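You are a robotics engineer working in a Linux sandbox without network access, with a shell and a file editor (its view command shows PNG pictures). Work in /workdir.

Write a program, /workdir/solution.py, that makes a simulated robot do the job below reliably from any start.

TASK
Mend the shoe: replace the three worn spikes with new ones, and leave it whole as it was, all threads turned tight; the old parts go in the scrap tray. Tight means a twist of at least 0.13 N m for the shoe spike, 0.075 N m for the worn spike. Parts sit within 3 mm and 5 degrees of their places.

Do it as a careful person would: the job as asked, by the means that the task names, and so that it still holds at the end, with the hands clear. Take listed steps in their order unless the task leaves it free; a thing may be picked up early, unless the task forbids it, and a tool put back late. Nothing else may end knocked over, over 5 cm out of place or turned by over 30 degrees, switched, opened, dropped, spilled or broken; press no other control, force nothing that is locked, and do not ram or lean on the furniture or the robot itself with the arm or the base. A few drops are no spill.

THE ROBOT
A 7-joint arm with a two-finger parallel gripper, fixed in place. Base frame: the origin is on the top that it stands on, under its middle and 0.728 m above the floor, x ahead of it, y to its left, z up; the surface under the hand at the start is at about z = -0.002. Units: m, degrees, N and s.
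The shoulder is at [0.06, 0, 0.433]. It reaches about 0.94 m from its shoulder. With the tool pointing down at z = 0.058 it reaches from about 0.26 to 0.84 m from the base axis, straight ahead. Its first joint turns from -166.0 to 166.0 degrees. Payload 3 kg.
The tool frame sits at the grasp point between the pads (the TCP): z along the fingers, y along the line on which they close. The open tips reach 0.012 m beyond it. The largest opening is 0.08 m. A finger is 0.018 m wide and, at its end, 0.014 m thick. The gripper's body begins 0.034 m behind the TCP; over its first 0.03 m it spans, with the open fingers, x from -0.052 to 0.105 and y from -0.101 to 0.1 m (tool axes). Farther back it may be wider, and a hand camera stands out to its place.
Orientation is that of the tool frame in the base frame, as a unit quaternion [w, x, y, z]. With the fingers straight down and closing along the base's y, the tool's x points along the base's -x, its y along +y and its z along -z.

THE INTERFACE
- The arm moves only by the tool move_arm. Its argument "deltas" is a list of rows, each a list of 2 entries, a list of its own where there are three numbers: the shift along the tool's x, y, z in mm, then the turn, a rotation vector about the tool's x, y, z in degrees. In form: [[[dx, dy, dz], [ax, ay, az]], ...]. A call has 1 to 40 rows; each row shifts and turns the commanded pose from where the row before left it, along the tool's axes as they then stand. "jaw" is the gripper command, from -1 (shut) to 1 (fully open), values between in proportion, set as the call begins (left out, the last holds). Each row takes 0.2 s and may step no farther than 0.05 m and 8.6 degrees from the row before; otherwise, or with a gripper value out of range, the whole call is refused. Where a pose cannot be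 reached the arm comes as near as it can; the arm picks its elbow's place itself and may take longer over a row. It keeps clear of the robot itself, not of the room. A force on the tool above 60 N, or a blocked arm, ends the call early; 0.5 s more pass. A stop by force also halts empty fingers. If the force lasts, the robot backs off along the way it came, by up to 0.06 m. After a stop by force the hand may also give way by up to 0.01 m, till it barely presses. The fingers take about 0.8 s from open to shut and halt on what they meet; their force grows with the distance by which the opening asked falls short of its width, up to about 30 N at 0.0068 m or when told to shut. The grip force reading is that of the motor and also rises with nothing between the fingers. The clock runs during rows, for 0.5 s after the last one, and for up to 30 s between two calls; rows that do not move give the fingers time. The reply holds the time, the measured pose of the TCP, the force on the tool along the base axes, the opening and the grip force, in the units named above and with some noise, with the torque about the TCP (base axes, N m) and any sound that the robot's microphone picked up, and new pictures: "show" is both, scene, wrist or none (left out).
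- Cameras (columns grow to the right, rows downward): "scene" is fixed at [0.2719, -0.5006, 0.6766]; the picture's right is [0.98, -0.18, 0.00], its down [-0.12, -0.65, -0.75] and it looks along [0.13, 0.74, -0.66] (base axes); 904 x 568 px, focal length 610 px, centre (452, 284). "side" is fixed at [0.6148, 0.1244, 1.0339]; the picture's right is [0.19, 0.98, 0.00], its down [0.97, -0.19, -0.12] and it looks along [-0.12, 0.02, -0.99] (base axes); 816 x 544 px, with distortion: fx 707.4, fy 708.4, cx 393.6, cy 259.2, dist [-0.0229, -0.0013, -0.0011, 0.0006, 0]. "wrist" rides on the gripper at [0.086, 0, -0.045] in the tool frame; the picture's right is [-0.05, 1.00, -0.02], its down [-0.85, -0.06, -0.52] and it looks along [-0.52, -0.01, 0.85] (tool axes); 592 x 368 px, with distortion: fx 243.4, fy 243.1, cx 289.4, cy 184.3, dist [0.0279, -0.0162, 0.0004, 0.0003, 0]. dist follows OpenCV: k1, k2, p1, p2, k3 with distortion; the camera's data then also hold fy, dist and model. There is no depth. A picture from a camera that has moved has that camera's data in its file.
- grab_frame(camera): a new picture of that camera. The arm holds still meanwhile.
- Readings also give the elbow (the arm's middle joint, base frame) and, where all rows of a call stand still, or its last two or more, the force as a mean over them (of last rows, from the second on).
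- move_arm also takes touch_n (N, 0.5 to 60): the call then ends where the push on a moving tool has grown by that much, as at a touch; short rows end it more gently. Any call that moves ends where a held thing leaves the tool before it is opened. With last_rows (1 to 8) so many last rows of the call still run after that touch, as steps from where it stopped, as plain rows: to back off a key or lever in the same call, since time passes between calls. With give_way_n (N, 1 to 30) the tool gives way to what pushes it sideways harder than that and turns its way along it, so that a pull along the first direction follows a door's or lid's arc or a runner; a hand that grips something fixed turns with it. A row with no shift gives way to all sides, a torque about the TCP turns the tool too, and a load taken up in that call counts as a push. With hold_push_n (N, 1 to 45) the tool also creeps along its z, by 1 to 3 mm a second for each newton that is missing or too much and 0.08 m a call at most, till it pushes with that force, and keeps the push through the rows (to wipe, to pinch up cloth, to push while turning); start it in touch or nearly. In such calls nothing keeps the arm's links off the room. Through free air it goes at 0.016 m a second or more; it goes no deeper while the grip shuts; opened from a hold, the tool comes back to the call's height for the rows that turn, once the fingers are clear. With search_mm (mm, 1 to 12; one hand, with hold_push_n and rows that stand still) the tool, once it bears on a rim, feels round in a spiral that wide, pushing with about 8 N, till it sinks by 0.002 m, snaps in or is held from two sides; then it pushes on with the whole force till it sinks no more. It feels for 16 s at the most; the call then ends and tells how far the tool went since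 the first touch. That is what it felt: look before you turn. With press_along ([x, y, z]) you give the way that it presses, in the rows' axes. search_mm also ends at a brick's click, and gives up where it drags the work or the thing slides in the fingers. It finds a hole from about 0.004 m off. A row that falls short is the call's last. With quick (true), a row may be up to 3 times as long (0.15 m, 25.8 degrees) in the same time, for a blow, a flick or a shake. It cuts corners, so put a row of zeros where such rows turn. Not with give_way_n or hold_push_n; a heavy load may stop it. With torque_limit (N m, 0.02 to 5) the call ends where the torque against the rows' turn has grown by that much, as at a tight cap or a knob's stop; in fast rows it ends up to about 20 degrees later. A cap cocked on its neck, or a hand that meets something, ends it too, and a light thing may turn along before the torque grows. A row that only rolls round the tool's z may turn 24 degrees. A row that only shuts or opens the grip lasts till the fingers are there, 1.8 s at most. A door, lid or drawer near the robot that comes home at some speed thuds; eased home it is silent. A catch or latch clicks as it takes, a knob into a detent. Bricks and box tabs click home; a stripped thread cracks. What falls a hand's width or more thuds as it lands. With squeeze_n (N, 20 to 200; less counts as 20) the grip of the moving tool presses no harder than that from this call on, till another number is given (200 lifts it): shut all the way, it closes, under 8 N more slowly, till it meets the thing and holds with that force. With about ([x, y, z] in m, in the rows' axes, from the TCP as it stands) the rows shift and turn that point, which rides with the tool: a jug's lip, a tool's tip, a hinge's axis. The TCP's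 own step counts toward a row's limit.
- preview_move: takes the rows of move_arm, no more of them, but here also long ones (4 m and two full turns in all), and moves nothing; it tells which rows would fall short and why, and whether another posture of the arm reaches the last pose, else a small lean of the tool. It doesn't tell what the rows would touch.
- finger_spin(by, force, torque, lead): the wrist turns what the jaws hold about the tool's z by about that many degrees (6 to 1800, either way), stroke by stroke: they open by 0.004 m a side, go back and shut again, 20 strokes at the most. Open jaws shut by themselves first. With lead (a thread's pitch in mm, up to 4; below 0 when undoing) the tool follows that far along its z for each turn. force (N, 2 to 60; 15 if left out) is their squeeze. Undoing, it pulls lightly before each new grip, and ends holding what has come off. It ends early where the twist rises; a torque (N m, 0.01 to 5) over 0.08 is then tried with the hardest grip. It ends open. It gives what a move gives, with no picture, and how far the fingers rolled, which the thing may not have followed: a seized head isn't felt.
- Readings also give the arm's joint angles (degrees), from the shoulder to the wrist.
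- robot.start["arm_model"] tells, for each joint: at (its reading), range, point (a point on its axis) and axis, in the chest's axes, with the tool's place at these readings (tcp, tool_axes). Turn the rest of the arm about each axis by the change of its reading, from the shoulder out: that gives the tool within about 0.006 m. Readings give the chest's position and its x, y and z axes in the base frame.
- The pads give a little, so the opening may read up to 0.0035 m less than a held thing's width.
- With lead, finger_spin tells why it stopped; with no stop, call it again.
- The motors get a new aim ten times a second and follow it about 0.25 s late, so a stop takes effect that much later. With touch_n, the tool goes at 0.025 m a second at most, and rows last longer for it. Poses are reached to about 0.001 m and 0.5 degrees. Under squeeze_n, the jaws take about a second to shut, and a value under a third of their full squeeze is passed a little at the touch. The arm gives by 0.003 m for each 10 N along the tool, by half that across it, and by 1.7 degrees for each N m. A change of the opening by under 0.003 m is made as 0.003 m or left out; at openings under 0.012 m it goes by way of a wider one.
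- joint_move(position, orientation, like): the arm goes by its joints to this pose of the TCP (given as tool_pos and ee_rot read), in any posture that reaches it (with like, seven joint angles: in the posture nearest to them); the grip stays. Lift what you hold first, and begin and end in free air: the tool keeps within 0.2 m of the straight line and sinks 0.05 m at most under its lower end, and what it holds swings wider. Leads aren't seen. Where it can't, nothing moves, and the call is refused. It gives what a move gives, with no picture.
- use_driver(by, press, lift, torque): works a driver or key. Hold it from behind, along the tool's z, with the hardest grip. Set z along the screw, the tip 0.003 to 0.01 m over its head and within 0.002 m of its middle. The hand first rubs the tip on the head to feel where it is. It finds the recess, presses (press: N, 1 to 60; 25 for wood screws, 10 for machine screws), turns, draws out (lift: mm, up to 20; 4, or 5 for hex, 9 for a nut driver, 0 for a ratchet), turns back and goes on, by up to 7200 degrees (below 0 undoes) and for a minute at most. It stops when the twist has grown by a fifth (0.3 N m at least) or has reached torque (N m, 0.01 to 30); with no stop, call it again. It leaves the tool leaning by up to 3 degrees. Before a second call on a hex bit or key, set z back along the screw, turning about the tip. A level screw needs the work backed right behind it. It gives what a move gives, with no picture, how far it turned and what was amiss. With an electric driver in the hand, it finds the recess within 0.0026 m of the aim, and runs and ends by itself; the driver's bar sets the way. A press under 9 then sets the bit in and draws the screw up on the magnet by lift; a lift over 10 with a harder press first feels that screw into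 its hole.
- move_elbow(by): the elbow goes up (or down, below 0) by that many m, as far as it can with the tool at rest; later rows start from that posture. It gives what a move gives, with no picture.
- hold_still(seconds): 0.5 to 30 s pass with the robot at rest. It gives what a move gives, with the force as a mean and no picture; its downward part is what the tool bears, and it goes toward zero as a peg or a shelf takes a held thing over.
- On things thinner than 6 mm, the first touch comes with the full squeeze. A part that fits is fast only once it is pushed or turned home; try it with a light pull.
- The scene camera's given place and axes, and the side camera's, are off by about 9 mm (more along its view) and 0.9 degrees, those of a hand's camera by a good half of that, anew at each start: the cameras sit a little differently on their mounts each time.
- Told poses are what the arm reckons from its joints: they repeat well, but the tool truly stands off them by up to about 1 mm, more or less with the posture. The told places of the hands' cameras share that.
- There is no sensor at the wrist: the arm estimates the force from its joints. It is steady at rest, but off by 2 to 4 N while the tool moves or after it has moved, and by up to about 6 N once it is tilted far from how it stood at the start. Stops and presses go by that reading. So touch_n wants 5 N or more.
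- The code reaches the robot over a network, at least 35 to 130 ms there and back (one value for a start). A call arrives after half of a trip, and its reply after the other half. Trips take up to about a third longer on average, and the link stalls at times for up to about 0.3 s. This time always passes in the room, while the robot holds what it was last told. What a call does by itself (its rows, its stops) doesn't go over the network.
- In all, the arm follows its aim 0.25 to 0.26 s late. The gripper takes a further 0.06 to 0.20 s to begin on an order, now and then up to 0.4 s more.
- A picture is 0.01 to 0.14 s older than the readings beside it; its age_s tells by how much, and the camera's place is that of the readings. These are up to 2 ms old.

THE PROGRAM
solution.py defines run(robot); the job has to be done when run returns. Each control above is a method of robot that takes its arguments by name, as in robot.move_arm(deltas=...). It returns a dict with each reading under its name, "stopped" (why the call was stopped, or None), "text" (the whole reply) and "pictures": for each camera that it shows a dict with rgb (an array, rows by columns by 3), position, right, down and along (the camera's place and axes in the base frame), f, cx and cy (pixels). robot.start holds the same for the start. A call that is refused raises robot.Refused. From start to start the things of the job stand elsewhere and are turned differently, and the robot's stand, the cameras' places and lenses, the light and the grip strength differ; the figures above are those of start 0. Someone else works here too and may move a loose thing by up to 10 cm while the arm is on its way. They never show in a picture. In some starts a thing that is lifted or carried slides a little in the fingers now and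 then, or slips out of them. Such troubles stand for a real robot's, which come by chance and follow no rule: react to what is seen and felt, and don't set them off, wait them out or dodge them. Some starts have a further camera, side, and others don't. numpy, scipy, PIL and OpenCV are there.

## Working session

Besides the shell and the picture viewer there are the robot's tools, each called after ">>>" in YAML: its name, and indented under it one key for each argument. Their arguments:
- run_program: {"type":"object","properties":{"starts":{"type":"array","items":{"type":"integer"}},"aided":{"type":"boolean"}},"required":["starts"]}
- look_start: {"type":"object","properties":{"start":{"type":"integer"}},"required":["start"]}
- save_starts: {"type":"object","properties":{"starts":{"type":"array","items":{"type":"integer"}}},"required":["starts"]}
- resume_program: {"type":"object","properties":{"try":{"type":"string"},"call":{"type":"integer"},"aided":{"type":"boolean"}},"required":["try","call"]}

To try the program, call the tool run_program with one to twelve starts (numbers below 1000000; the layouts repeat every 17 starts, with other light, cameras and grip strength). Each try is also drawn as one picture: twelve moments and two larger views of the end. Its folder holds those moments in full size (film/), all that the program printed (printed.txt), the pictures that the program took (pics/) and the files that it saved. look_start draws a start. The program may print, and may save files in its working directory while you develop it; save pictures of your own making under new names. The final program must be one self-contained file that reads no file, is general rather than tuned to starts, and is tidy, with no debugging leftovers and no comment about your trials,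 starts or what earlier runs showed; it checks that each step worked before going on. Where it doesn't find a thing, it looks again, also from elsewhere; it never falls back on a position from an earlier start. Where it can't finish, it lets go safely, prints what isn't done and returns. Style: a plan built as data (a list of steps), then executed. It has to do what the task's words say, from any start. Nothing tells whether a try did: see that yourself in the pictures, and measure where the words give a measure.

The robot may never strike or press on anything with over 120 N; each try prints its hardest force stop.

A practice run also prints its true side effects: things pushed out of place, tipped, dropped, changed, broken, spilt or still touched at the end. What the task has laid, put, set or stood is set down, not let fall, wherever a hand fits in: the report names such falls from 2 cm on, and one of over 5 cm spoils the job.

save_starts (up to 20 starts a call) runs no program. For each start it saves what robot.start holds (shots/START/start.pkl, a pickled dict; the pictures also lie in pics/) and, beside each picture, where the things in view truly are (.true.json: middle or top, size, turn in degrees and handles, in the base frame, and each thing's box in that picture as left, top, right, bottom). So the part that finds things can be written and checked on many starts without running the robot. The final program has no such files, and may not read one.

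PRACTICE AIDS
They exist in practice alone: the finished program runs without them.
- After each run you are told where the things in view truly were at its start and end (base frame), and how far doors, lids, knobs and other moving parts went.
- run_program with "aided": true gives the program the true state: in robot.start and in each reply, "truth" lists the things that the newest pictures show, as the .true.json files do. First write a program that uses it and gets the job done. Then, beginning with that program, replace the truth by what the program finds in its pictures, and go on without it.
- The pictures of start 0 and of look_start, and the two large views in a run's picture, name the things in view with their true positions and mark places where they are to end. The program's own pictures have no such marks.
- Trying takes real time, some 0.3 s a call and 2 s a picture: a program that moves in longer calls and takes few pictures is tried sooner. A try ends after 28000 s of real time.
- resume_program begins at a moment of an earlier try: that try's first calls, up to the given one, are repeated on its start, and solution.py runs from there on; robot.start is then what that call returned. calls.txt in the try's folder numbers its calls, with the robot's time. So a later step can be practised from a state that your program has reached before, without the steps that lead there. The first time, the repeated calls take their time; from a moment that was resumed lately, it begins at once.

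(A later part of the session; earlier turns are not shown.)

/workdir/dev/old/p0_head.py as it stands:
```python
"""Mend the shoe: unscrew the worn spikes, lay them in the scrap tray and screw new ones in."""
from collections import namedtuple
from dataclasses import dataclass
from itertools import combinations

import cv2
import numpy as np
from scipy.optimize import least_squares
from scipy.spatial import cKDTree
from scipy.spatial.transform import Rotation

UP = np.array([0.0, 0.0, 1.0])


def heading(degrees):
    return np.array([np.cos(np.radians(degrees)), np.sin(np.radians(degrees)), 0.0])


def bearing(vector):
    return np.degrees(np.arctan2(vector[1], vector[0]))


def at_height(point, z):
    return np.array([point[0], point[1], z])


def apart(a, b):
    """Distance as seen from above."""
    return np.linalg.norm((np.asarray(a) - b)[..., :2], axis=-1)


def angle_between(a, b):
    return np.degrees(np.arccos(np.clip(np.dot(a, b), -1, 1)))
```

```bash
cd /workdir/dev; cat p0_head.py p1_vis.py
```

```text
"""Mend the shoe: unscrew the worn spikes, lay them in the scrap tray and screw new ones in.

Lengths are in metres and angles in degrees. A spike's place is the middle of its head.
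"""
import heapq
from collections import namedtuple
from dataclasses import dataclass
from itertools import combinations, islice, product

import cv2
import numpy as np
from scipy.optimize import least_squares
from scipy.spatial import ConvexHull, cKDTree
from scipy.spatial.transform import Rotation

UP = np.array([0.0, 0.0, 1.0])
import pickle, time, traceback  # dev
np.set_printoptions(suppress=True, precision=4, linewidth=200)  # dev
DEV = dict(pics=[], file=None, clock=0)  # dev
def log(*a): print('%6.1f %4.0f' % (DEV['clock'], time.process_time()), *a, file=DEV['file'], flush=True)  # dev


class Trouble(Exception):
    """A step did not work out."""


def heading(degrees):
    return np.array([np.cos(np.radians(degrees)), np.sin(np.radians(degrees)), 0.0])


def bearing(vector):
    return np.degrees(np.arctan2(vector[1], vector[0]))


def at_height(point, z):
    return np.array([point[0], point[1], z])


def apart(a, b):
    """Distance as seen from above."""
    return np.linalg.norm((np.asarray(a) - b)[..., :2], axis=-1)


def angle_between(a, b):
    return np.degrees(np.arccos(np.clip(np.dot(a, b), -1, 1)))


def circle(radius, z=0.0, count=18):
    return np.array([radius * heading(360 * i / count) + z * UP for i in range(count)])


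def corners(box):
    return np.array(list(product(*box)))
from p0_head import *  # part
# ---------------------------------------------------------------- pictures

USUAL_RADIUS = 0.0115
USUAL_SOLE_HEIGHT = 0.14
MOUNT_SPREAD = np.array([0.004, 0.004, 0.006, 0.008, 0.008, 0.008])


class View:
    """An undistorted picture with the place and axes (right, down, along) of its camera."""

    def __init__(self, picture, mount=(0.0,) * 6, pose=None):
        self.pose = pose
        self.f = picture["f"]
        self.lens = np.array([[self.f, 0, picture["cx"]], [0, picture.get("fy", self.f), picture["cy"]], [0, 0, 1]])
        self.rgb = np.asarray(picture["rgb"], np.float32)
        self.usable = np.ones(self.rgb.shape[:2], np.uint8)
        if "dist" in picture:
            distortion = np.asarray(picture["dist"], float)
            self.rgb, self.usable = (cv2.undistort(image, self.lens, distortion) for image in (self.rgb, self.usable))
        self.size = self.rgb.shape[1::-1]
        self.told_place = np.asarray(picture["position"], float)
        self.told_turn = Rotation.from_matrix(np.column_stack([picture[k] for k in ("right", "down", "along")]))
        self.correct(mount)

    def correct(self, mount):
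        """Apply the error of the camera's mount: a shift and a turn in its own axes."""
        self.place = self.told_place + self.told_turn.apply(mount[:3])
        self.axes = (self.told_turn * Rotation.from_rotvec(mount[3:])).as_matrix()

    def hide(self, body):
        cv2.fillConvexPoly(self.usable, cv2.convexHull(self.pixel(body).astype(np.int32)), 0)

    def depth(self, points):
        return (points - self.place) @ self.axes[:, 2]

    def pixel(self, points):
        seen = (points - self.place) @ self.axes @ self.lens.T
        return seen[..., :2] / np.maximum(seen[..., 2:], 1e-4)

    def ray(self, pixels):
        pixels = np.asarray(pixels, float)
        rays = np.concatenate([pixels, np.ones_like(pixels[..., :1])], -1) @ np.linalg.inv(self.lens).T @ self.axes.T
        return rays / np.linalg.norm(rays, axis=-1, keepdims=True)

    def on_level(self, pixels, z):
        rays = self.ray(pixels)
        return self.place + rays * ((z - self.place[2]) / np.minimum(rays[..., 2], -1e-3))[..., None]

    def from_level(self, z):
        """The homography that takes (x, y) on a level plane to pixels."""
        return self.lens @ self.axes.T @ np.column_stack([[1, 0, 0], [0, 1, 0], z * UP - self.place])

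    def nearest_in_line(self, point, expected):
        """Of all places that look the same as the point, the one nearest to the expected place."""
        ray = self.ray(self.pixel(point))
        return point + ray * (ray @ (expected - point))

    def patch(self, pixel, half):
        return cv2.getRectSubPix(self.rgb, (2 * half + 1,) * 2, tuple(np.clip(pixel, 0, self.size).tolist()))

    def colours(self, points):
        """The colours seen at points in the room, and which of them are in plain view."""
        pixels = self.pixel(points)
        within = np.all((pixels >= 0) & (pixels < self.size), axis=1)
        return sample(self.rgb, pixels), within & (sample(self.usable, pixels) > 0)


def sample(image, pixels):
    pixels = np.asarray(pixels, np.float32)[None]
    return cv2.remap(image, pixels, None, cv2.INTER_LINEAR, borderMode=cv2.BORDER_REPLICATE)[0]


def warmth(rgb):
    """High on orange and tan, near zero on grey, below zero on blue."""
    return (rgb[..., 0] - rgb[..., 2]) / (rgb[..., 0] + rgb[..., 2] + 25)


def orangeness(rgb):
    """High on bright orange alone."""
    red, green, blue = np.moveaxis(rgb, -1, 0)
    return (red - 0.8 * green - 0.2 * blue) / (red + green + 130)


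def redness(rgb):
    """Sets orange off from wood, in light and shade alike."""
    return (rgb[..., 0] - rgb[..., 1]) / (rgb[..., 0] + rgb[..., 1] + 40)


def outlines(image, level):
    """The outer borders of the patches that lie above a level, each with its area."""
    found, _ = cv2.findContours((image > level).astype(np.uint8), cv2.RETR_LIST, cv2.CHAIN_APPROX_NONE)
    areas = [-cv2.contourArea(outline, oriented=True) for outline in found]
    return [(outline[:, 0], area) for outline, area in zip(found, areas) if area >= 12]


# ---------------------------------------------------------------- spikes from afar

Blob = namedtuple("Blob", "view pixel radius inside around")


def blobs(view, image, levels, z, contrast):
    """Patches of a spike's size, were they at height z, in which the image exceeds its surroundings."""
    image = cv2.GaussianBlur(image, (0, 0), 0.7)
    round_about = circle(1.0, count=24)[:, :2]
    found = []
    for level in levels:
        for outline, area in outlines(image, level):
            middle, reach = cv2.minEnclosingCircle(outline)
            size = np.sqrt(area / np.pi) + 0.5
            if size < 0.68 * reach:
                continue
            inner, outer = middle + 0.7 * (outline - middle), middle + (1.15 * reach + 2) * round_about
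            high, low = np.median(sample(image, inner)), np.median(sample(image, outer))
            if high < low + contrast or outer.min() < -2 or np.any(outer.max(0) > np.add(view.size, 1)):
                continue
            if 0.6 < size * view.depth(view.on_level(middle, z)) / (view.f * USUAL_RADIUS) < 1.45:
                colours = (np.median(sample(view.rgb, pixels), 0) for pixels in (inner, outer))
                found.append((abs(level - (high + low) / 2), Blob(view, outline.mean(0), size, *colours)))
    kept = []
    for _, blob in sorted(found, key=lambda entry: entry[0]):
        if all(np.linalg.norm(blob.pixel - other.pixel) > other.radius for other in kept):
            kept.append(blob)
    return kept


def sole_blobs(view, z=USUAL_SOLE_HEIGHT):
    """Spikes of either colour against the grey sole."""
    return [blob for blob in blobs(view, warmth(view.rgb), np.arange(0.0, 0.45, 0.05), z, 0.17)
            if warmth(blob.around) < 0.14 and warmth(blob.inside) > 0.12]


def orange_blobs(view, z):
    return [blob for blob in blobs(view, orangeness(view.rgb), np.arange(0.08, 0.3, 0.015), z, 0.033)
            if orangeness(blob.inside) > 0.13]


def changed_blobs(view, earlier, z):
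    """Patches of a spike's size that differ from an earlier picture taken from the same place."""
    to_earlier = earlier.from_level(z) @ np.linalg.inv(view.from_level(z))
    before = cv2.warpPerspective(earlier.rgb, to_earlier, view.size, flags=cv2.INTER_LINEAR | cv2.WARP_INVERSE_MAP)
    ratio = cv2.GaussianBlur(np.log((view.rgb + 20) / (before + 20)), (0, 0), 1.5)
    change = np.linalg.norm(ratio - np.median(ratio, (0, 1)), axis=2) * view.usable
    return blobs(view, change, np.geomspace(0.06, 1.0, 14), z, 0.07)


def button(blob):
    """The pixel of the dark button in a spike's middle."""
    half = int(1.2 * blob.radius) + 2
    red = cv2.resize(blob.view.patch(blob.pixel, half)[..., 0], None, fx=5, fy=5, interpolation=cv2.INTER_CUBIC)
    width = 2 * int(2.2 * blob.radius) + 1
    dip = cv2.morphologyEx(red, cv2.MORPH_BLACKHAT, cv2.getStructuringElement(cv2.MORPH_ELLIPSE, (width, width)))
    offsets = (np.indices(dip.shape)[::-1].transpose(1, 2, 0) - 2) / 5 - half
    smooth = cv2.GaussianBlur(dip, (0, 0), 0.7 * blob.radius) * (np.linalg.norm(offsets, axis=2) < 0.45 * blob.radius)
    middle = offsets.reshape(-1, 2)[smooth.argmax()]
    for _ in range(3):
        near = np.linalg.norm(offsets - middle, axis=2) < 0.4 * blob.radius
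        weight = np.clip(dip[near] / max(dip[near].max(), 1e-6) - 0.35, 1e-9, 0.4)
        middle = weight @ offsets[near] / weight.sum()
    return blob.pixel + middle


@dataclass(eq=False)
class Spot:
    """A point in the room with the blobs that show it."""
    place: np.ndarray
    blobs: list

    @property
    def orangeness(self):
        return np.median([orangeness(blob.inside) for blob in self.blobs])

    @property
    def radius(self):
        return np.median([blob.radius * blob.view.depth(self.place) / blob.view.f for blob in self.blobs])


def crossing(origins, rays):
    """The point nearest to a bundle of rays; leading axes hold several bundles."""
    across = np.eye(3) - rays[..., :, None] * rays[..., None, :]
    return np.linalg.solve(across.sum(-3) + 1e-9 * np.eye(3), (across @ origins[..., None]).sum(-3))[..., 0]


def spots(seen, heights, tolerance, least):
    """The points within a range of heights on which the blobs of at least so many views agree, surest first."""
    numbers = np.unique([id(blob.view) for blob in seen], return_inverse=True)[1]
    pairs = [[i, j] for i, j in combinations(range(len(seen)), 2) if numbers[i] != numbers[j]]
    if not pairs:
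        return []
    origins = np.array([blob.view.place for blob in seen])
    rays = np.array([blob.view.ray(blob.pixel) for blob in seen])
    points = crossing(origins[pairs], rays[pairs])
    gaps = np.linalg.norm(np.cross(points[:, None] - origins[pairs], rays[pairs]), axis=2).sum(1)
    points = points[(points[:, 2] > heights[0]) & (points[:, 2] < heights[1]) & (gaps < tolerance)]
    misses = np.linalg.norm(np.cross(points[:, None] - origins, rays), axis=2) / tolerance
    votes = np.where(misses < 1, 1 - 0.5 * misses, 0)
    of_view = [np.flatnonzero(numbers == number) for number in np.unique(numbers)]
    found = []
    while len(points):
        best = votes[sum(votes[:, group].max(1) for group in of_view).argmax()]
        members = [group[best[group].argmax()] for group in of_view if best[group].any()]
        if len(members) < least:
            break
        spot = Spot(crossing(origins[members], rays[members]), [seen[i] for i in members])
        if all(apart(spot.place, other.place) > 1.5 * USUAL_RADIUS for other in found):
            found.append(spot)
        votes[:, members] = 0
    return found


def calibrate(marks, felt_height=None):
    """The wrist camera's mount error, from the buttons of spikes seen from many sides.

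    The marks' places are refined along with it; felt_height is that of the first mark, where it is known by touch.
    """
    seen = {}
    for number, mark in enumerate(marks):
        for blob in mark.blobs:
            if blob.view.ray(blob.pixel)[2] < -0.7:
                seen.setdefault(blob.view, []).append([number, *button(blob)])
    seen = {view: np.array(rows) for view, rows in seen.items()}
    guess = np.concatenate([np.zeros(6)] + [mark.place for mark in marks])

    def misses(unknowns):
        mount, places = unknowns[:6], unknowns[6:].reshape(-1, 3)
        errors = [0.3 * mount / MOUNT_SPREAD, unknowns - guess]
        if felt_height is not None:
            errors.append([(places[0, 2] - felt_height) / 0.0007])
        for view, rows in seen.items():
            view.correct(mount)
            off = (view.pixel(places[rows[:, 0].astype(int)]) - rows[:, 1:]).ravel()
            errors.append(off / (1 + 4 * off ** 2) ** 0.3)
        return np.concatenate(errors)

    best = least_squares(misses, guess, x_scale=0.001, max_nfev=25).x
    log('calibrate', len(marks), best[:6] * 1000, 'px', np.median(np.abs(misses(best))))  # dev
    for mark, place in zip(marks, best[6:].reshape(-1, 3)):
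        mark.place = place
    return best[:6]


# ---------------------------------------------------------------- a new spike from close by

# The parts of a new spike in units of its radius, each with 1 where it is orange.
HEAD_TOP, STEM_END = 0.385, 0.865
STEM = np.vstack([circle(0.33, -STEM_END), circle(0.33, -0.43)]), 0
DISC = np.vstack([circle(1.0, -0.43), circle(1.0, -0.22), circle(0.8, -0.08)]), 1
LUG = [[r, side * half_width, z] for side in (-1, 1)
       for r, half_width, z in ((0.49, 0.2, -0.15), (0.98, 0.2, -0.2), (0.84, 0.15, 0.42), (1.01, 0.15, 0.34))]
CROWN = [(Rotation.from_euler("z", a, degrees=True).apply(LUG), 1) for a in range(0, 360, 60)]
CROWN.append((np.vstack([circle(0.21, -0.1), circle(0.21, 0.15)]), 0))

Match = namedtuple("Match", "likeness place axis")


def drawing(view, place, axes, radius, pixel, half):
    """Where a new spike would show orange in the patch round a pixel."""
    canvas = np.zeros((4 * (2 * half + 1),) * 2, np.uint8)
    eye = (view.place - place) @ axes
    crown = sorted(CROWN, key=lambda part: part[0].mean(0)[:2] @ eye[:2])
    for points, shade in [STEM, DISC, *crown] if eye[2] > 0 else [*crown, DISC, STEM]:
        drawn = 4 * (view.pixel(place + radius * points @ axes.T) - pixel + half) + 1.5
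        cv2.fillConvexPoly(canvas, cv2.convexHull((16 * drawn).astype(np.int32)), 255 * shade, shift=4)
    small = cv2.resize(canvas, None, fx=0.25, fy=0.25, interpolation=cv2.INTER_AREA)
    return cv2.GaussianBlur(small.astype(np.float32) / 255, (0, 0), 0.8)


def match(view, guess, radius):
    """The place and axis of the new spike that the view shows near a guessed place."""
    pixel, size = view.pixel(guess), view.f * radius / view.depth(guess)
    half, slack = int(1.45 * size), int(0.7 * size)
    red = redness(view.patch(pixel, half + slack))
    top = np.percentile(red, 93)
    red = np.clip(red, 0.4 * top, top)
    tries = []
    for tilt, spin in product(range(0, 181, 15), range(0, 60, 15)):
        for way in np.linspace(0, 360, 1 + int(21 * np.sin(np.radians(tilt))), endpoint=False):
            axes = Rotation.from_euler("ZYZ", [way, tilt, spin], degrees=True).as_matrix()
            scores = cv2.matchTemplate(red, drawing(view, guess, axes, radius, pixel, half), cv2.TM_CCOEFF_NORMED)
            _, score, _, corner = cv2.minMaxLoc(scores)
            place = view.place + view.ray(pixel + corner - slack) * np.linalg.norm(guess - view.place)
            tries.append((score, place, axes))
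    best = heapq.nlargest(3, tries, key=lambda entry: entry[0])
    return max((refine(view, place, axes, radius, half) for _, place, axes in best), key=lambda fit: fit.likeness)


def refine(view, place, axes, radius, half):
    """Shift and turn the drawn spike until it covers the orange in the picture."""
    pixel = view.pixel(place)
    ray = view.ray(pixel)

    def moved(step):
        return place + 0.0003 * (step[:3] + 4 * ray * (ray @ step[:3])), cv2.Rodrigues(0.04 * step[3:])[0] @ axes

    def drawn(step):
        return drawing(view, *moved(step), radius, pixel, half)

    red, cover = redness(view.patch(pixel, half)), drawn(np.zeros(6))
    high, low = np.median(red[cover > 0.7]), np.percentile(red[cover < 0.02], 80)
    if high < low + 0.02:
        return Match(0.0, place, axes[:, 2])
    orange = cv2.GaussianBlur(np.clip(1.6 * (red - low) / (high - low) - 0.3, 0, 1), (0, 0), 0.7)
    for _ in range(10):
        slopes = np.column_stack([(drawn(step) - drawn(-step)).ravel() / 2 for step in np.eye(6)])
        step = np.linalg.lstsq(slopes, (orange - cover).ravel().astype(float), rcond=0.01)[0]
        place, axes = moved(np.clip(step, -2, 2))
        cover = drawn(np.zeros(6))
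    return Match(np.corrcoef(orange.ravel(), cover.ravel())[0, 1], place, axes[:, 2])


# ---------------------------------------------------------------- the scrap tray

TRAY_RIM, TRAY_FLOOR = 0.023, 0.003


@dataclass(eq=False)
class Tray:
    """The blue square tray: its middle at table height, half its width, its turn and its warmth."""
    middle: np.ndarray
    half: float
    turn: float
    shade: float

    def points(self, local, height):
        return self.middle + np.asarray(local) @ [heading(self.turn), heading(self.turn + 90)] + height * UP

    def border(self, inset, height):
        ways = circle(1.0, count=80)[:, :2]
        return self.points((self.half - inset) * ways / np.linalg.norm(ways, 8, axis=1, keepdims=True), height)

    def is_blue(self, colours):
        return warmth(colours) < 0.3 * self.shade

    def stands_in(self, view):
        colours, shown = view.colours(self.border(0.009, TRAY_RIM / 2))
        return shown.sum() > 20 and self.is_blue(colours[shown]).mean() > 0.75

    def contents(self, views):
        """Points, 3 mm apart, on what lies in the tray."""
        line = np.arange(0.009 - self.half, self.half - 0.009, 0.003)
        grid = self.points(list(product(line, line)), 0.011)
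        votes = sum(shown * np.where(self.is_blue(colours), -1, 1)
                    for colours, shown in (view.colours(grid) for view in views))
        taken = (votes > 0).reshape(len(line), -1).astype(np.uint8)
        return grid[cv2.morphologyEx(taken, cv2.MORPH_OPEN, np.ones((3, 3)), borderValue=0).ravel() > 0]


def blue_squares(view, table):
    image = cv2.GaussianBlur(-warmth(view.rgb), (0, 0), 1.0)
    found = []
    for level in np.arange(0.05, 0.5, 0.05):
        for outline, area in outlines(image, level):
            if area < 400 or area < 0.8 * cv2.contourArea(cv2.convexHull(outline)):
                continue
            hull = cv2.convexHull(view.on_level(outline, table + 0.7 * TRAY_RIM)[:, :2].astype(np.float32))
            middle, sides, turn = cv2.minAreaRect(hull)
            if max(0.08, 0.82 * max(sides)) < min(sides) < 0.15 and cv2.contourArea(hull) > 0.89 * np.prod(sides):
                shade = -np.median(sample(image, 0.8 * outline + 0.2 * outline.mean(0)))
                found.append(Tray(at_height(middle, table), min(sides) / 2, turn, shade))
    return found


def find_tray(views, table):
    """The blue square on which the views agree, or None."""
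    squares = [square for view in views for square in blue_squares(view, table)]
    groups = [[other for other in squares if apart(square.middle, other.middle) < 0.015] for square in squares]
    group = max(groups, key=len, default=[])
    if len(group) < 2:
        return None
    middle, half, shade = (np.median([getattr(square, name) for square in group], 0)
                           for name in ("middle", "half", "shade"))
    return Tray(middle, half, bearing(sum(heading(4 * square.turn) for square in group)) / 4, shade)
```

```bash
cd /workdir/dev; cat p2_room.py p3_arm.py
```

```text
from p1_vis import *  # part
# ---------------------------------------------------------------- what stands in the way

PEDESTAL = (-0.2, 0.15), (-0.22, 0.22), (0.102,)
TALLEST = 0.42


def grain(view):
    """A view's texture with its contrast evened out, and the rows and columns of its edges."""
    usable = cv2.erode(view.usable, np.ones((11, 11)))
    grey = np.sqrt(view.rgb.mean(2) + 10)
    detail = cv2.GaussianBlur(grey, (0, 0), 0.8) - cv2.GaussianBlur(grey, (0, 0), 2.5)
    edges = cv2.Canny(cv2.GaussianBlur((15 * grey).astype(np.uint8), (0, 0), 1), 14, 28, L2gradient=True)
    return usable * detail / np.sqrt(cv2.GaussianBlur(detail ** 2, (0, 0), 3) + 0.0016), np.nonzero(edges * usable)


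def edge_points(view, others, grains):
    """The view's edges in space: each lies at the height at which the other views look most like it."""
    texture, edges = grains[view]
    eye, base = view.place[2], np.median([apart(other.place, view.place) for other in others])
    nearness = np.arange(1 / (eye + 0.8), 1 / max(0.12, eye - TALLEST), 1.5 / (view.f * base))
    alike = np.zeros((len(nearness), len(others), len(edges[0])), np.float32)
    for (i, z), (j, other) in product(enumerate(eye - 1 / nearness), enumerate(others)):
        warped = cv2.warpPerspective(grains[other][0], other.from_level(z) @ np.linalg.inv(view.from_level(z)),
                                     view.size, flags=cv2.INTER_LINEAR | cv2.WARP_INVERSE_MAP)
        shared, whole = (cv2.blur(image, (11, 11))[edges] for image in (warped * texture, warped ** 2 + texture ** 2))
        alike[i, j] = 2 * shared / (whole + 0.1)
    total = np.maximum(alike, 0.3).sum(1)
    best, each = 1 + total[1:-1].argmax(0), np.arange(total.shape[1])
    below, peak, above = (total[best + step, each] for step in (-1, 0, 1))
    rival = np.max(total * (np.abs(np.arange(len(nearness))[:, None] - best) > 3), axis=0)
    sure = ((alike[best, :, each] > 0.7).sum(1) >= 2) & (peak > rival + 0.15)
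    between = best + np.clip((above - below) / (4 * peak - 2 * above - 2 * below + 1e-6), -0.5, 0.5)
    heights = eye - 1 / np.interp(between, np.arange(len(nearness)), nearness)
    return view.on_level(np.column_stack(edges[::-1])[sure], heights[sure])


def relief(views):
    """The edge points on which at least two of a set of views, taken at about one height, agree."""
    if len(views) < 3:
        return np.empty((0, 3))
    grains = {view: grain(view) for view in views}
    clouds = [edge_points(view, sorted(views, key=lambda other: apart(other.place, view.place))[1:5], grains)
              for view in views]
    points, reach = np.vstack(clouds), 0.018 * views[0].place[2]
    support = sum(cKDTree(cloud).query(points, k=3, distance_upper_bound=reach)[0][:, -1] < 1 for cloud in clouds)
    return points[support >= 2]


def columns(tops, table):
    """Fill the space under each point, down to the table."""
    tops = tops[np.argsort(-tops[:, 2])]
    layers = [tops[np.unique(np.round(tops[:, :2] / 0.005), axis=0, return_index=True)[1]]]
    coarse = tops[np.unique(np.round(tops[:, :2] / 0.008), axis=0, return_index=True)[1]]
    layers += [coarse[coarse[:, 2] > z] * [1, 1, 0] + z * UP for z in np.arange(table + 0.012, TALLEST, 0.015)]
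    return np.vstack(layers)


class Room:
    """The table's height and outline, and the tops of the things on it."""

    def __init__(self, cameras):
        self.table = 0.0
        self.tops = np.empty((0, 3))
        self.ground = np.empty((0, 3))
        self.edges = np.array([[0.0, 0.0, -1.0]])
        plate = corners([np.linspace(*PEDESTAL[0], 25), np.linspace(*PEDESTAL[1], 32), PEDESTAL[2]])
        housings = [camera + corners([(-0.05, 0.0, 0.05)] * 3) for camera in cameras]
        self.fixed = np.vstack([plate, plate - 0.04 * UP, plate - 0.08 * UP, *housings])
        self.solid = self.fixed

    def forget(self, middle, radius, height):
        """Drop what was known of the things round a place, up to a height."""
        self.tops = self.tops[(apart(self.tops, middle) > radius) | (self.tops[:, 2] > height)]

    def learn(self, views):
        points = relief(views)
        if len(points):
            height = points[:, 2] - self.table
            noise = 0.004 + 0.04 * (views[0].place[2] - self.table) ** 2
            self.tops = np.vstack([self.tops, points[height > noise]])
            self.ground = np.vstack([self.ground, points[np.abs(height) < noise]])
        if len(self.ground) > 20:
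            self.edges = ConvexHull(self.ground[:, :2]).equations
        self.solid = np.vstack([self.fixed, columns(self.tops, self.table)])

    def around(self, place, radius):
        """The obstacles near a place, without the thing of that radius that is to be handled there."""
        own = (apart(self.tops, place) < radius) & (self.tops[:, 2] < place[2] + 0.028)
        points = np.vstack([self.fixed, columns(self.tops[~own], self.table)])
        return points[apart(points, place) < 0.36]

    def overhang(self, points):
        """How far each point lies beyond the part of the table that was seen; below zero within it."""
        return (points[:, :2] @ self.edges[:, :2].T + self.edges[:, 2]).max(1)
from p2_room import *  # part
# ---------------------------------------------------------------- the arm

SHOULDER = np.array([0.06, 0.0, 0.433])
FINGERTIP = 0.012
WIDE_OPEN = 0.08
STILL = [[0, 0, 0], [0, 0, 0]]
# The hand as boxes (x, y and z range in the tool frame): body, rear housing, camera, its stalk, flange.
HAND = np.array([[(-0.026, 0.026), (-0.102, 0.102), (-0.1, -0.034)],
                 [(-0.052, 0.0), (-0.02, 0.02), (-0.095, -0.05)],
                 [(0.07, 0.108), (-0.018, 0.018), (-0.075, -0.038)],
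                 [(0.0, 0.07), (-0.01, 0.01), (-0.095, -0.06)],
                 [(-0.04, 0.04), (-0.095, 0.04), (-0.15, -0.1)]])
HAND_CORNERS = np.vstack([corners(box) for box in HAND])
TRAVEL_HEIGHTS = 0.21, 0.25, 0.31, 0.38, 0.46
LEAST_ROOM, AMPLE_ROOM = 0.003, 0.025
TOUCH_N, GUARD_N = 6, 12


@dataclass(frozen=True, eq=False)
class Pose:
    """The tool's place, its yaw about the vertical and its lean about the line on which the fingers close.

    The wrist camera sits opposite to heading(yaw); a lean above zero lifts it and makes it look more steeply down.
    """
    place: np.ndarray
    yaw: float
    lean: float = 0.0

    @staticmethod
    def putting(local, target, yaw, lean=0.0):
        """The pose that brings a point of the tool frame to the target."""
        return Pose(target - Pose(target, yaw, lean).axes @ local, yaw, lean)

    @staticmethod
    def from_polar(reach, azimuth, z, twist, lean):
        return Pose(at_height(SHOULDER + reach * heading(azimuth), z), azimuth + twist, lean)

    @property
    def polar(self):
        azimuth = bearing(self.place - SHOULDER)
        twist = (self.yaw - azimuth + 135) % 360 - 135
        return np.array([apart(self.place, SHOULDER), azimuth, self.place[2], twist, self.lean])

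    @property
    def axes(self):
        cos, sin, _ = heading(self.lean)
        ahead = heading(self.yaw)
        return np.column_stack([sin * UP - cos * ahead, heading(self.yaw + 90), -cos * UP - sin * ahead])

    def carry(self, local):
        return self.place + local @ self.axes.T

    def raised(self, by):
        return Pose(self.place + by * UP, self.yaw, self.lean)


def yaws(place, step=10):
    """The yaws that the last joint allows at a place."""
    return bearing(place - SHOULDER) + np.arange(-110, 201, step)


def line(start, end, step=0.025):
    """Poses from start to end, each within one row of the last, on a way that curves round the shoulder."""
    first, last = start.polar, end.polar
    change = last - first
    length = np.linalg.norm([change[0], np.radians(change[1]) * max(first[0], last[0]), change[2]])
    count = 1 + int(max(length / step, np.hypot(change[1] + change[3], change[4]) / 7.5))
    return [Pose.from_polar(*(first + change * (i + 1) / count)) for i in range(count)]


def finger_boxes(gap):
    return np.array([[(-0.009, 0.009), (-gap / 2 - 0.015, gap / 2 + 0.015), (-0.01, FINGERTIP)],
                     [(-0.011, 0.011), (-gap / 2 - 0.026, gap / 2 + 0.026), (-0.034, -0.01)]])


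def box_distance(points, boxes):
    beyond = np.maximum(np.abs(points[:, None] - boxes.mean(2)) - np.ptp(boxes, axis=2) / 2, 0)
    return np.sqrt(np.einsum("ijk,ijk->ij", beyond, beyond).min(initial=1.0))


def rod_distance(points, start, end):
    share = np.clip((points - start) @ (end - start) / np.sum((end - start) ** 2), 0, 1)
    return np.linalg.norm(points - start - share[:, None] * (end - start), axis=1).min(initial=1.0)


class Linkage:
    """The arm's geometry, for judging poses before going there."""

    def __init__(self, start):
        model, chest = start["arm_model"], np.array(start["chest position"])
        self.readings, self.limits, self.axes = (np.array(model[key], float) for key in ("at", "range", "axis"))
        self.points = np.vstack([model["point"], model["tcp"]]) + chest
        self.tool_axes = Rotation.from_quat(np.roll(start["ee_rot"], -1)).as_matrix()

    def links(self, angles):
        """A point on each joint's axis and the tool's place, the joints' axes, and the tool's axes."""
        points, axes, tool_axes = self.points.copy(), self.axes.copy(), self.tool_axes
        for i, change in enumerate(np.radians(angles - self.readings)):
            turn = cv2.Rodrigues(axes[i] * change)[0]
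            points[i:], axes[i:] = (points[i:] - points[i]) @ turn.T + points[i], axes[i:] @ turn.T
            tool_axes = turn @ tool_axes
        return points, axes, tool_axes

    def posture(self, pose, angles):
        """The joint angles that reach a pose by the least change from the given ones; None if out of range."""
        wanted = pose.axes
        for _ in range(15):
            points, axes, tool_axes = self.links(angles)
            miss = np.concatenate([pose.place - points[7], 0.3 * cv2.Rodrigues(wanted @ tool_axes.T)[0][:, 0]])
            if np.linalg.norm(miss) < 0.001:
                return angles if np.all((angles > self.limits[:, 0] + 1) & (angles < self.limits[:, 1] - 1)) else None
            slopes = np.vstack([np.cross(axes, points[7] - points[:7]).T, 0.3 * axes.T])
            step = np.degrees(slopes.T @ np.linalg.solve(slopes @ slopes.T + 1e-4 * np.eye(6), miss))
            angles = angles + step * min(1, 20 / np.abs(step).max())
        return None

    def likely_posture(self, pose):
        """The joint angles for a pose, coming from a posture with the elbow up; None if it is out of reach."""
        _, azimuth, _, twist, _ = pose.polar
        for upper, lower, roll, wrist in ((40, 155, 0, -15), (10, 135, 0, 35), (40, 150, 120, 30), (40, 150, -120, 30)):
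            last = (225 - twist - roll) % 360 - 225
            angles = self.posture(pose, np.array([azimuth, upper, 0, lower, roll, wrist, last]))
            if angles is not None:
                return angles
        return None

    def clearance(self, pose, angles, obstacles):
        """The distance from the wrist and the forearm to the nearest obstacle."""
        points, axes, _ = self.links(angles)
        flange, knuckle = pose.carry(np.array([[0, 0, -0.145], [0, 0, -0.22]]))
        elbow, wrist, fork = points[3], points[5], points[5] + 0.075 * axes[5]
        rods = (flange, knuckle, 0.045), (knuckle, wrist, 0.049), (wrist, fork, 0.051), (fork, elbow, 0.052)
        high = obstacles[obstacles[:, 2] > min(flange[2], wrist[2], fork[2]) - 0.09]
        return min(rod_distance(high, start, end) - radius for start, end, radius in rods)


class Arm:
    """Moves the tool clear of the things in the room, and notices when the fingers lose what they hold."""

    def __init__(self, robot, room):
        self.robot, self.room, self.reading = robot, room, robot.start
        self.linkage = Linkage(robot.start)
        self.mount = np.zeros(6)
        self.carrying = False
        view = View(robot.start["pictures"]["wrist"])
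        self.camera = (view.place - self.pose.place) @ self.pose.axes
        self.camera_tilt = angle_between(view.axes[:, 2], self.pose.axes[:, 2])

    @property
    def turn(self):
        return Rotation.from_quat(np.roll(self.reading["ee_rot"], -1)).as_matrix()

    @property
    def pose(self):
        turn = self.turn
        return Pose(np.array(self.reading["tool_pos"]), bearing(turn[:, 1]) - 90, bearing([-turn[2, 2], turn[2, 0]]))

    @property
    def angles(self):
        return np.array(self.reading["joint angles"])

    @property
    def gap(self):
        return self.reading["finger_gap"]

    def do(self, control, **arguments):
        """Run one of the robot's controls; returns why it stopped early, or an empty text."""
        self.reading = getattr(self.robot, control)(**arguments)
        r = self.reading; DEV['clock'] = r['clock']  # dev
        ex = [l for l in r['text'].split('\n') if not l.startswith(('chest', 'elbow', 'joint', 'force:', 'clock', 'tool_pos', 'ee_rot', 'mean f', 'wrist_t', 'finger_gap', 'grip_f', 'strokes'))]  # dev
        log('   !' if ex else '   .', control, {a: len(b) if a == 'deltas' else np.round(b, 2).tolist() for a, b in arguments.items()}, r['tool_pos'], self.pose.polar[3:].round(), r['finger_gap'], r['force'], r['wrist_torque'][2], np.round(r['joint angles']).astype(int).tolist(), *ex)  # dev
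        if self.carrying and self.gap < 0.003:
            self.carrying = False
            self.do("hold_still", seconds=2)
            raise Trouble("the spike slipped out of the fingers")
        return self.reading["stopped"] or ""

    def open(self, gap):
        self.carrying = False
        self.do("move_arm", deltas=[STILL], jaw=float(2 * gap / WIDE_OPEN - 1))

    def grip(self):
        self.do("move_arm", deltas=[STILL], jaw=-1)
        self.carrying = self.gap > 0.003
        if not self.carrying:
            raise Trouble("the fingers closed on nothing")

    def look(self):
        self.do("move_arm", deltas=[STILL])
        reply = self.robot.grab_frame(camera="wrist")
        view = View(reply["pictures"]["wrist"], self.mount, self.pose)
        p = dict(reply['pictures']['wrist']); p['rgb'] = cv2.imencode('.png', p['rgb'])[1]; DEV['truth'] = reply.get('truth')  # dev
        DEV['pics'].append(dict(pic=p, truth=reply.get('truth'), mount=self.mount, last={k: v for k, v in self.reading.items() if k not in ('pictures', 'truth')})); log('   . picture', len(DEV['pics']) - 1)  # dev
        inner = 0.0 if self.carrying else self.gap / 2 - 0.002
        finger = np.vstack([corners([(-0.012, 0.012), (inner, self.gap / 2 + 0.017), (0.018,)]),
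                            corners([(-0.014, 0.014), (inner, self.gap / 2 + 0.03), (-0.04,)])])
        for side in (1, -1):
            view.hide(self.pose.carry(finger * [1, side, 1]))
        return view

    # Planning

    def hand_clearance(self, pose, obstacles, gap):
        local = (obstacles - pose.place) @ pose.axes
        local = local[np.all(np.abs(local - [0.03, 0, -0.07]) < [0.11, 0.13, 0.11], axis=1)]
        lowest = pose.carry(HAND_CORNERS)[:, 2].min() - self.room.table
        return min(box_distance(local, HAND), 2 * box_distance(local, finger_boxes(gap)), 3 * lowest, AMPLE_ROOM)

    def clearance(self, pose, obstacles, gap):
        """The room that hand and arm have in a pose, up to what is ample; zero or less where it can't be taken."""
        room = self.hand_clearance(pose, obstacles, gap)
        angles = self.linkage.likely_posture(pose) if room > 0 else None
        return 0.0 if angles is None else min(room, self.linkage.clearance(pose, angles, obstacles))

    def ranked(self, choices, obstacles, gap):
        """Of (cost, pose) choices yield the possible poses, best first; a millimetre of missing room costs 1."""
        heap = [(cost, number, False, pose) for number, (cost, pose) in enumerate(choices)]
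        heapq.heapify(heap)
        while heap:
            cost, number, judged, pose = heapq.heappop(heap)
            if judged:
                log('  ranked', round(cost, 1), pose.place, pose.polar[3:].round(), 'room', round(self.clearance(pose, obstacles, gap), 4))  # dev
                yield pose
                continue
            room = self.clearance(pose, obstacles, gap)
            if room > LEAST_ROOM:
                body = pose.carry(corners([(-0.05, 0.08), (-0.1, 0.1), (-0.2, -0.04)]))
                cost += 1000 * (AMPLE_ROOM - room) + 3000 * max(0, 0.01 - room)
                cost += 100 * max(0, self.room.overhang(body).max())
                heapq.heappush(heap, (cost, number, True, pose))

    def trace(self, stops, angles, room):
        """Follow stops in thought; returns the joint angles at the end, or None where reach or room runs out."""
        for pose in (pose for start, end in zip(stops, stops[1:]) for pose in line(start, end)):
            if angles is None or self.hand_clearance(pose, self.room.solid, self.gap) < room:
                return None
            before, angles = angles, self.linkage.posture(pose, angles)
            if angles is None or np.abs(angles - before).max() > 35:
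                return None
            if self.linkage.clearance(pose, angles, self.room.solid) < room:
                return None
        return angles

    def ascents(self, pose):
        """Yield lists of stops from a pose up to an upright one at an easy reach, the plainest first."""
        height = max(pose.place[2], self.room.table + TRAVEL_HEIGHTS[0])
        for aside in np.vstack([0 * UP, circle(0.05, count=8), circle(0.11, count=12)]):
            for share, lean in product((1.0, 0.55, 0.1), dict.fromkeys([round(pose.lean), 0])):
                between = Pose(pose.place + aside + share * (height - pose.place[2]) * UP, pose.yaw, lean)
                reach, azimuth, _, twist, _ = between.polar
                yield [pose, between, Pose.from_polar(np.clip(reach, 0.34, 0.68), azimuth, height, twist, 0)]

    def room_to_keep(self, pose):
        """What a way from or to a pose has to keep clear: most of what there is at the pose itself."""
        return 0.7 * self.clearance(pose, self.room.solid, self.gap) - 0.001

    def routes(self, target):
        """Yield lists of stops that lead to the target clear of all things."""
        if self.trace([self.pose, target], self.angles, AMPLE_ROOM) is not None:
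            yield [target]
        room_here, room_there = self.room_to_keep(self.pose), self.room_to_keep(target)
        for away in self.ascents(self.pose):
            risen = self.trace(away, self.angles, room_here)
            if risen is not None:
                break
        else:
            raise Trouble("the arm finds no way up from where it is")
        for back in (stops[::-1] for stops in self.ascents(target)):
            if self.trace(back, self.linkage.likely_posture(back[0]), room_there) is None:
                continue
            for height in self.room.table + np.array(TRAVEL_HEIGHTS):
                over = [top.raised(max(0, height - top.place[2])) for top in (away[-1], back[0])]
                angles = self.trace(over, self.trace([away[-1], over[0]], risen, room_here), AMPLE_ROOM)
                if angles is not None:
                    if self.trace([over[1], *back], angles, room_there) is not None:
                        yield away[1:] + over + back
                    break
            else:
                return

    def rows(self, poses):
        place, axes, rows = self.pose.place, self.turn, []
        for pose in poses:
            turn = Rotation.from_matrix(axes.T @ pose.axes).as_rotvec(degrees=True)
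            rows.append([(1000 * (pose.place - place) @ axes).tolist(), turn.tolist()])
            place, axes = pose.place, pose.axes
        return rows

    def in_reach(self, stops):
        legs = [line(start, end) for start, end in zip([self.pose, *stops], stops)]
        stride = 1 + sum(map(len, legs)) // 32
        rows = self.rows([pose for leg in legs for pose in leg[::-stride][::-1]])
        reply = self.robot.preview_move(deltas=rows)
        if 'would fall short' in reply: log('  preview', stops[-1].polar, len(rows), str(reply['would fall short'])[:200])  # dev
        return "would fall short" not in reply

    # Moving

    def follow(self, target, step=0.025, **options):
        """Go straight to the target; returns why the move stopped early, or an empty text."""
        poses = line(self.pose, target, step)
        for first in range(0, len(poses), 40):
            stopped = self.do("move_arm", deltas=self.rows(poses[first:first + 40]), **options)
            if stopped:
                return stopped
        return ""

    def move(self, target, gently=True):
        """Go straight to the target, which has to be reached without meeting anything."""
        start = self.pose
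        stopped = self.follow(target, **({"touch_n": GUARD_N} if gently else {}))
        if stopped or np.linalg.norm(self.pose.place - target.place) > 0.005:
            self.follow(start, step=0.01)
            raise Trouble(f"the arm did not get to its place ({stopped or 'out of reach'})")

    def settle(self, target):
        """Take up the last fraction of a millimetre."""
        for _ in range(3):
            if np.linalg.norm(self.pose.place - target.place) > 0.0004:
                self.follow(target, step=0.005)

    def touch(self, target):
        """Creep toward the target; tells whether something was met on the way."""
        return bool(self.follow(target, step=0.001, touch_n=TOUCH_N))

    def rise(self, by):
        self.follow(self.pose.raised(by), step=0.008)

    def visit(self, poses, above=0.0):
        """Go to the first of the poses that can be reached, stopping so far above it; returns that pose or None."""
        for pose in islice(poses, 15):
            for stops in islice(self.routes(pose.raised(above)), 2):
                if self.in_reach(stops + [pose]):
                    for stop in stops:
                        if np.any(np.abs(stop.polar - self.pose.polar) > [0.002, 0.3, 0.002, 1, 1]):
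                            self.move(stop, gently=self.trace([self.pose, stop], self.angles, AMPLE_ROOM) is None)
                    return pose
        return None
```

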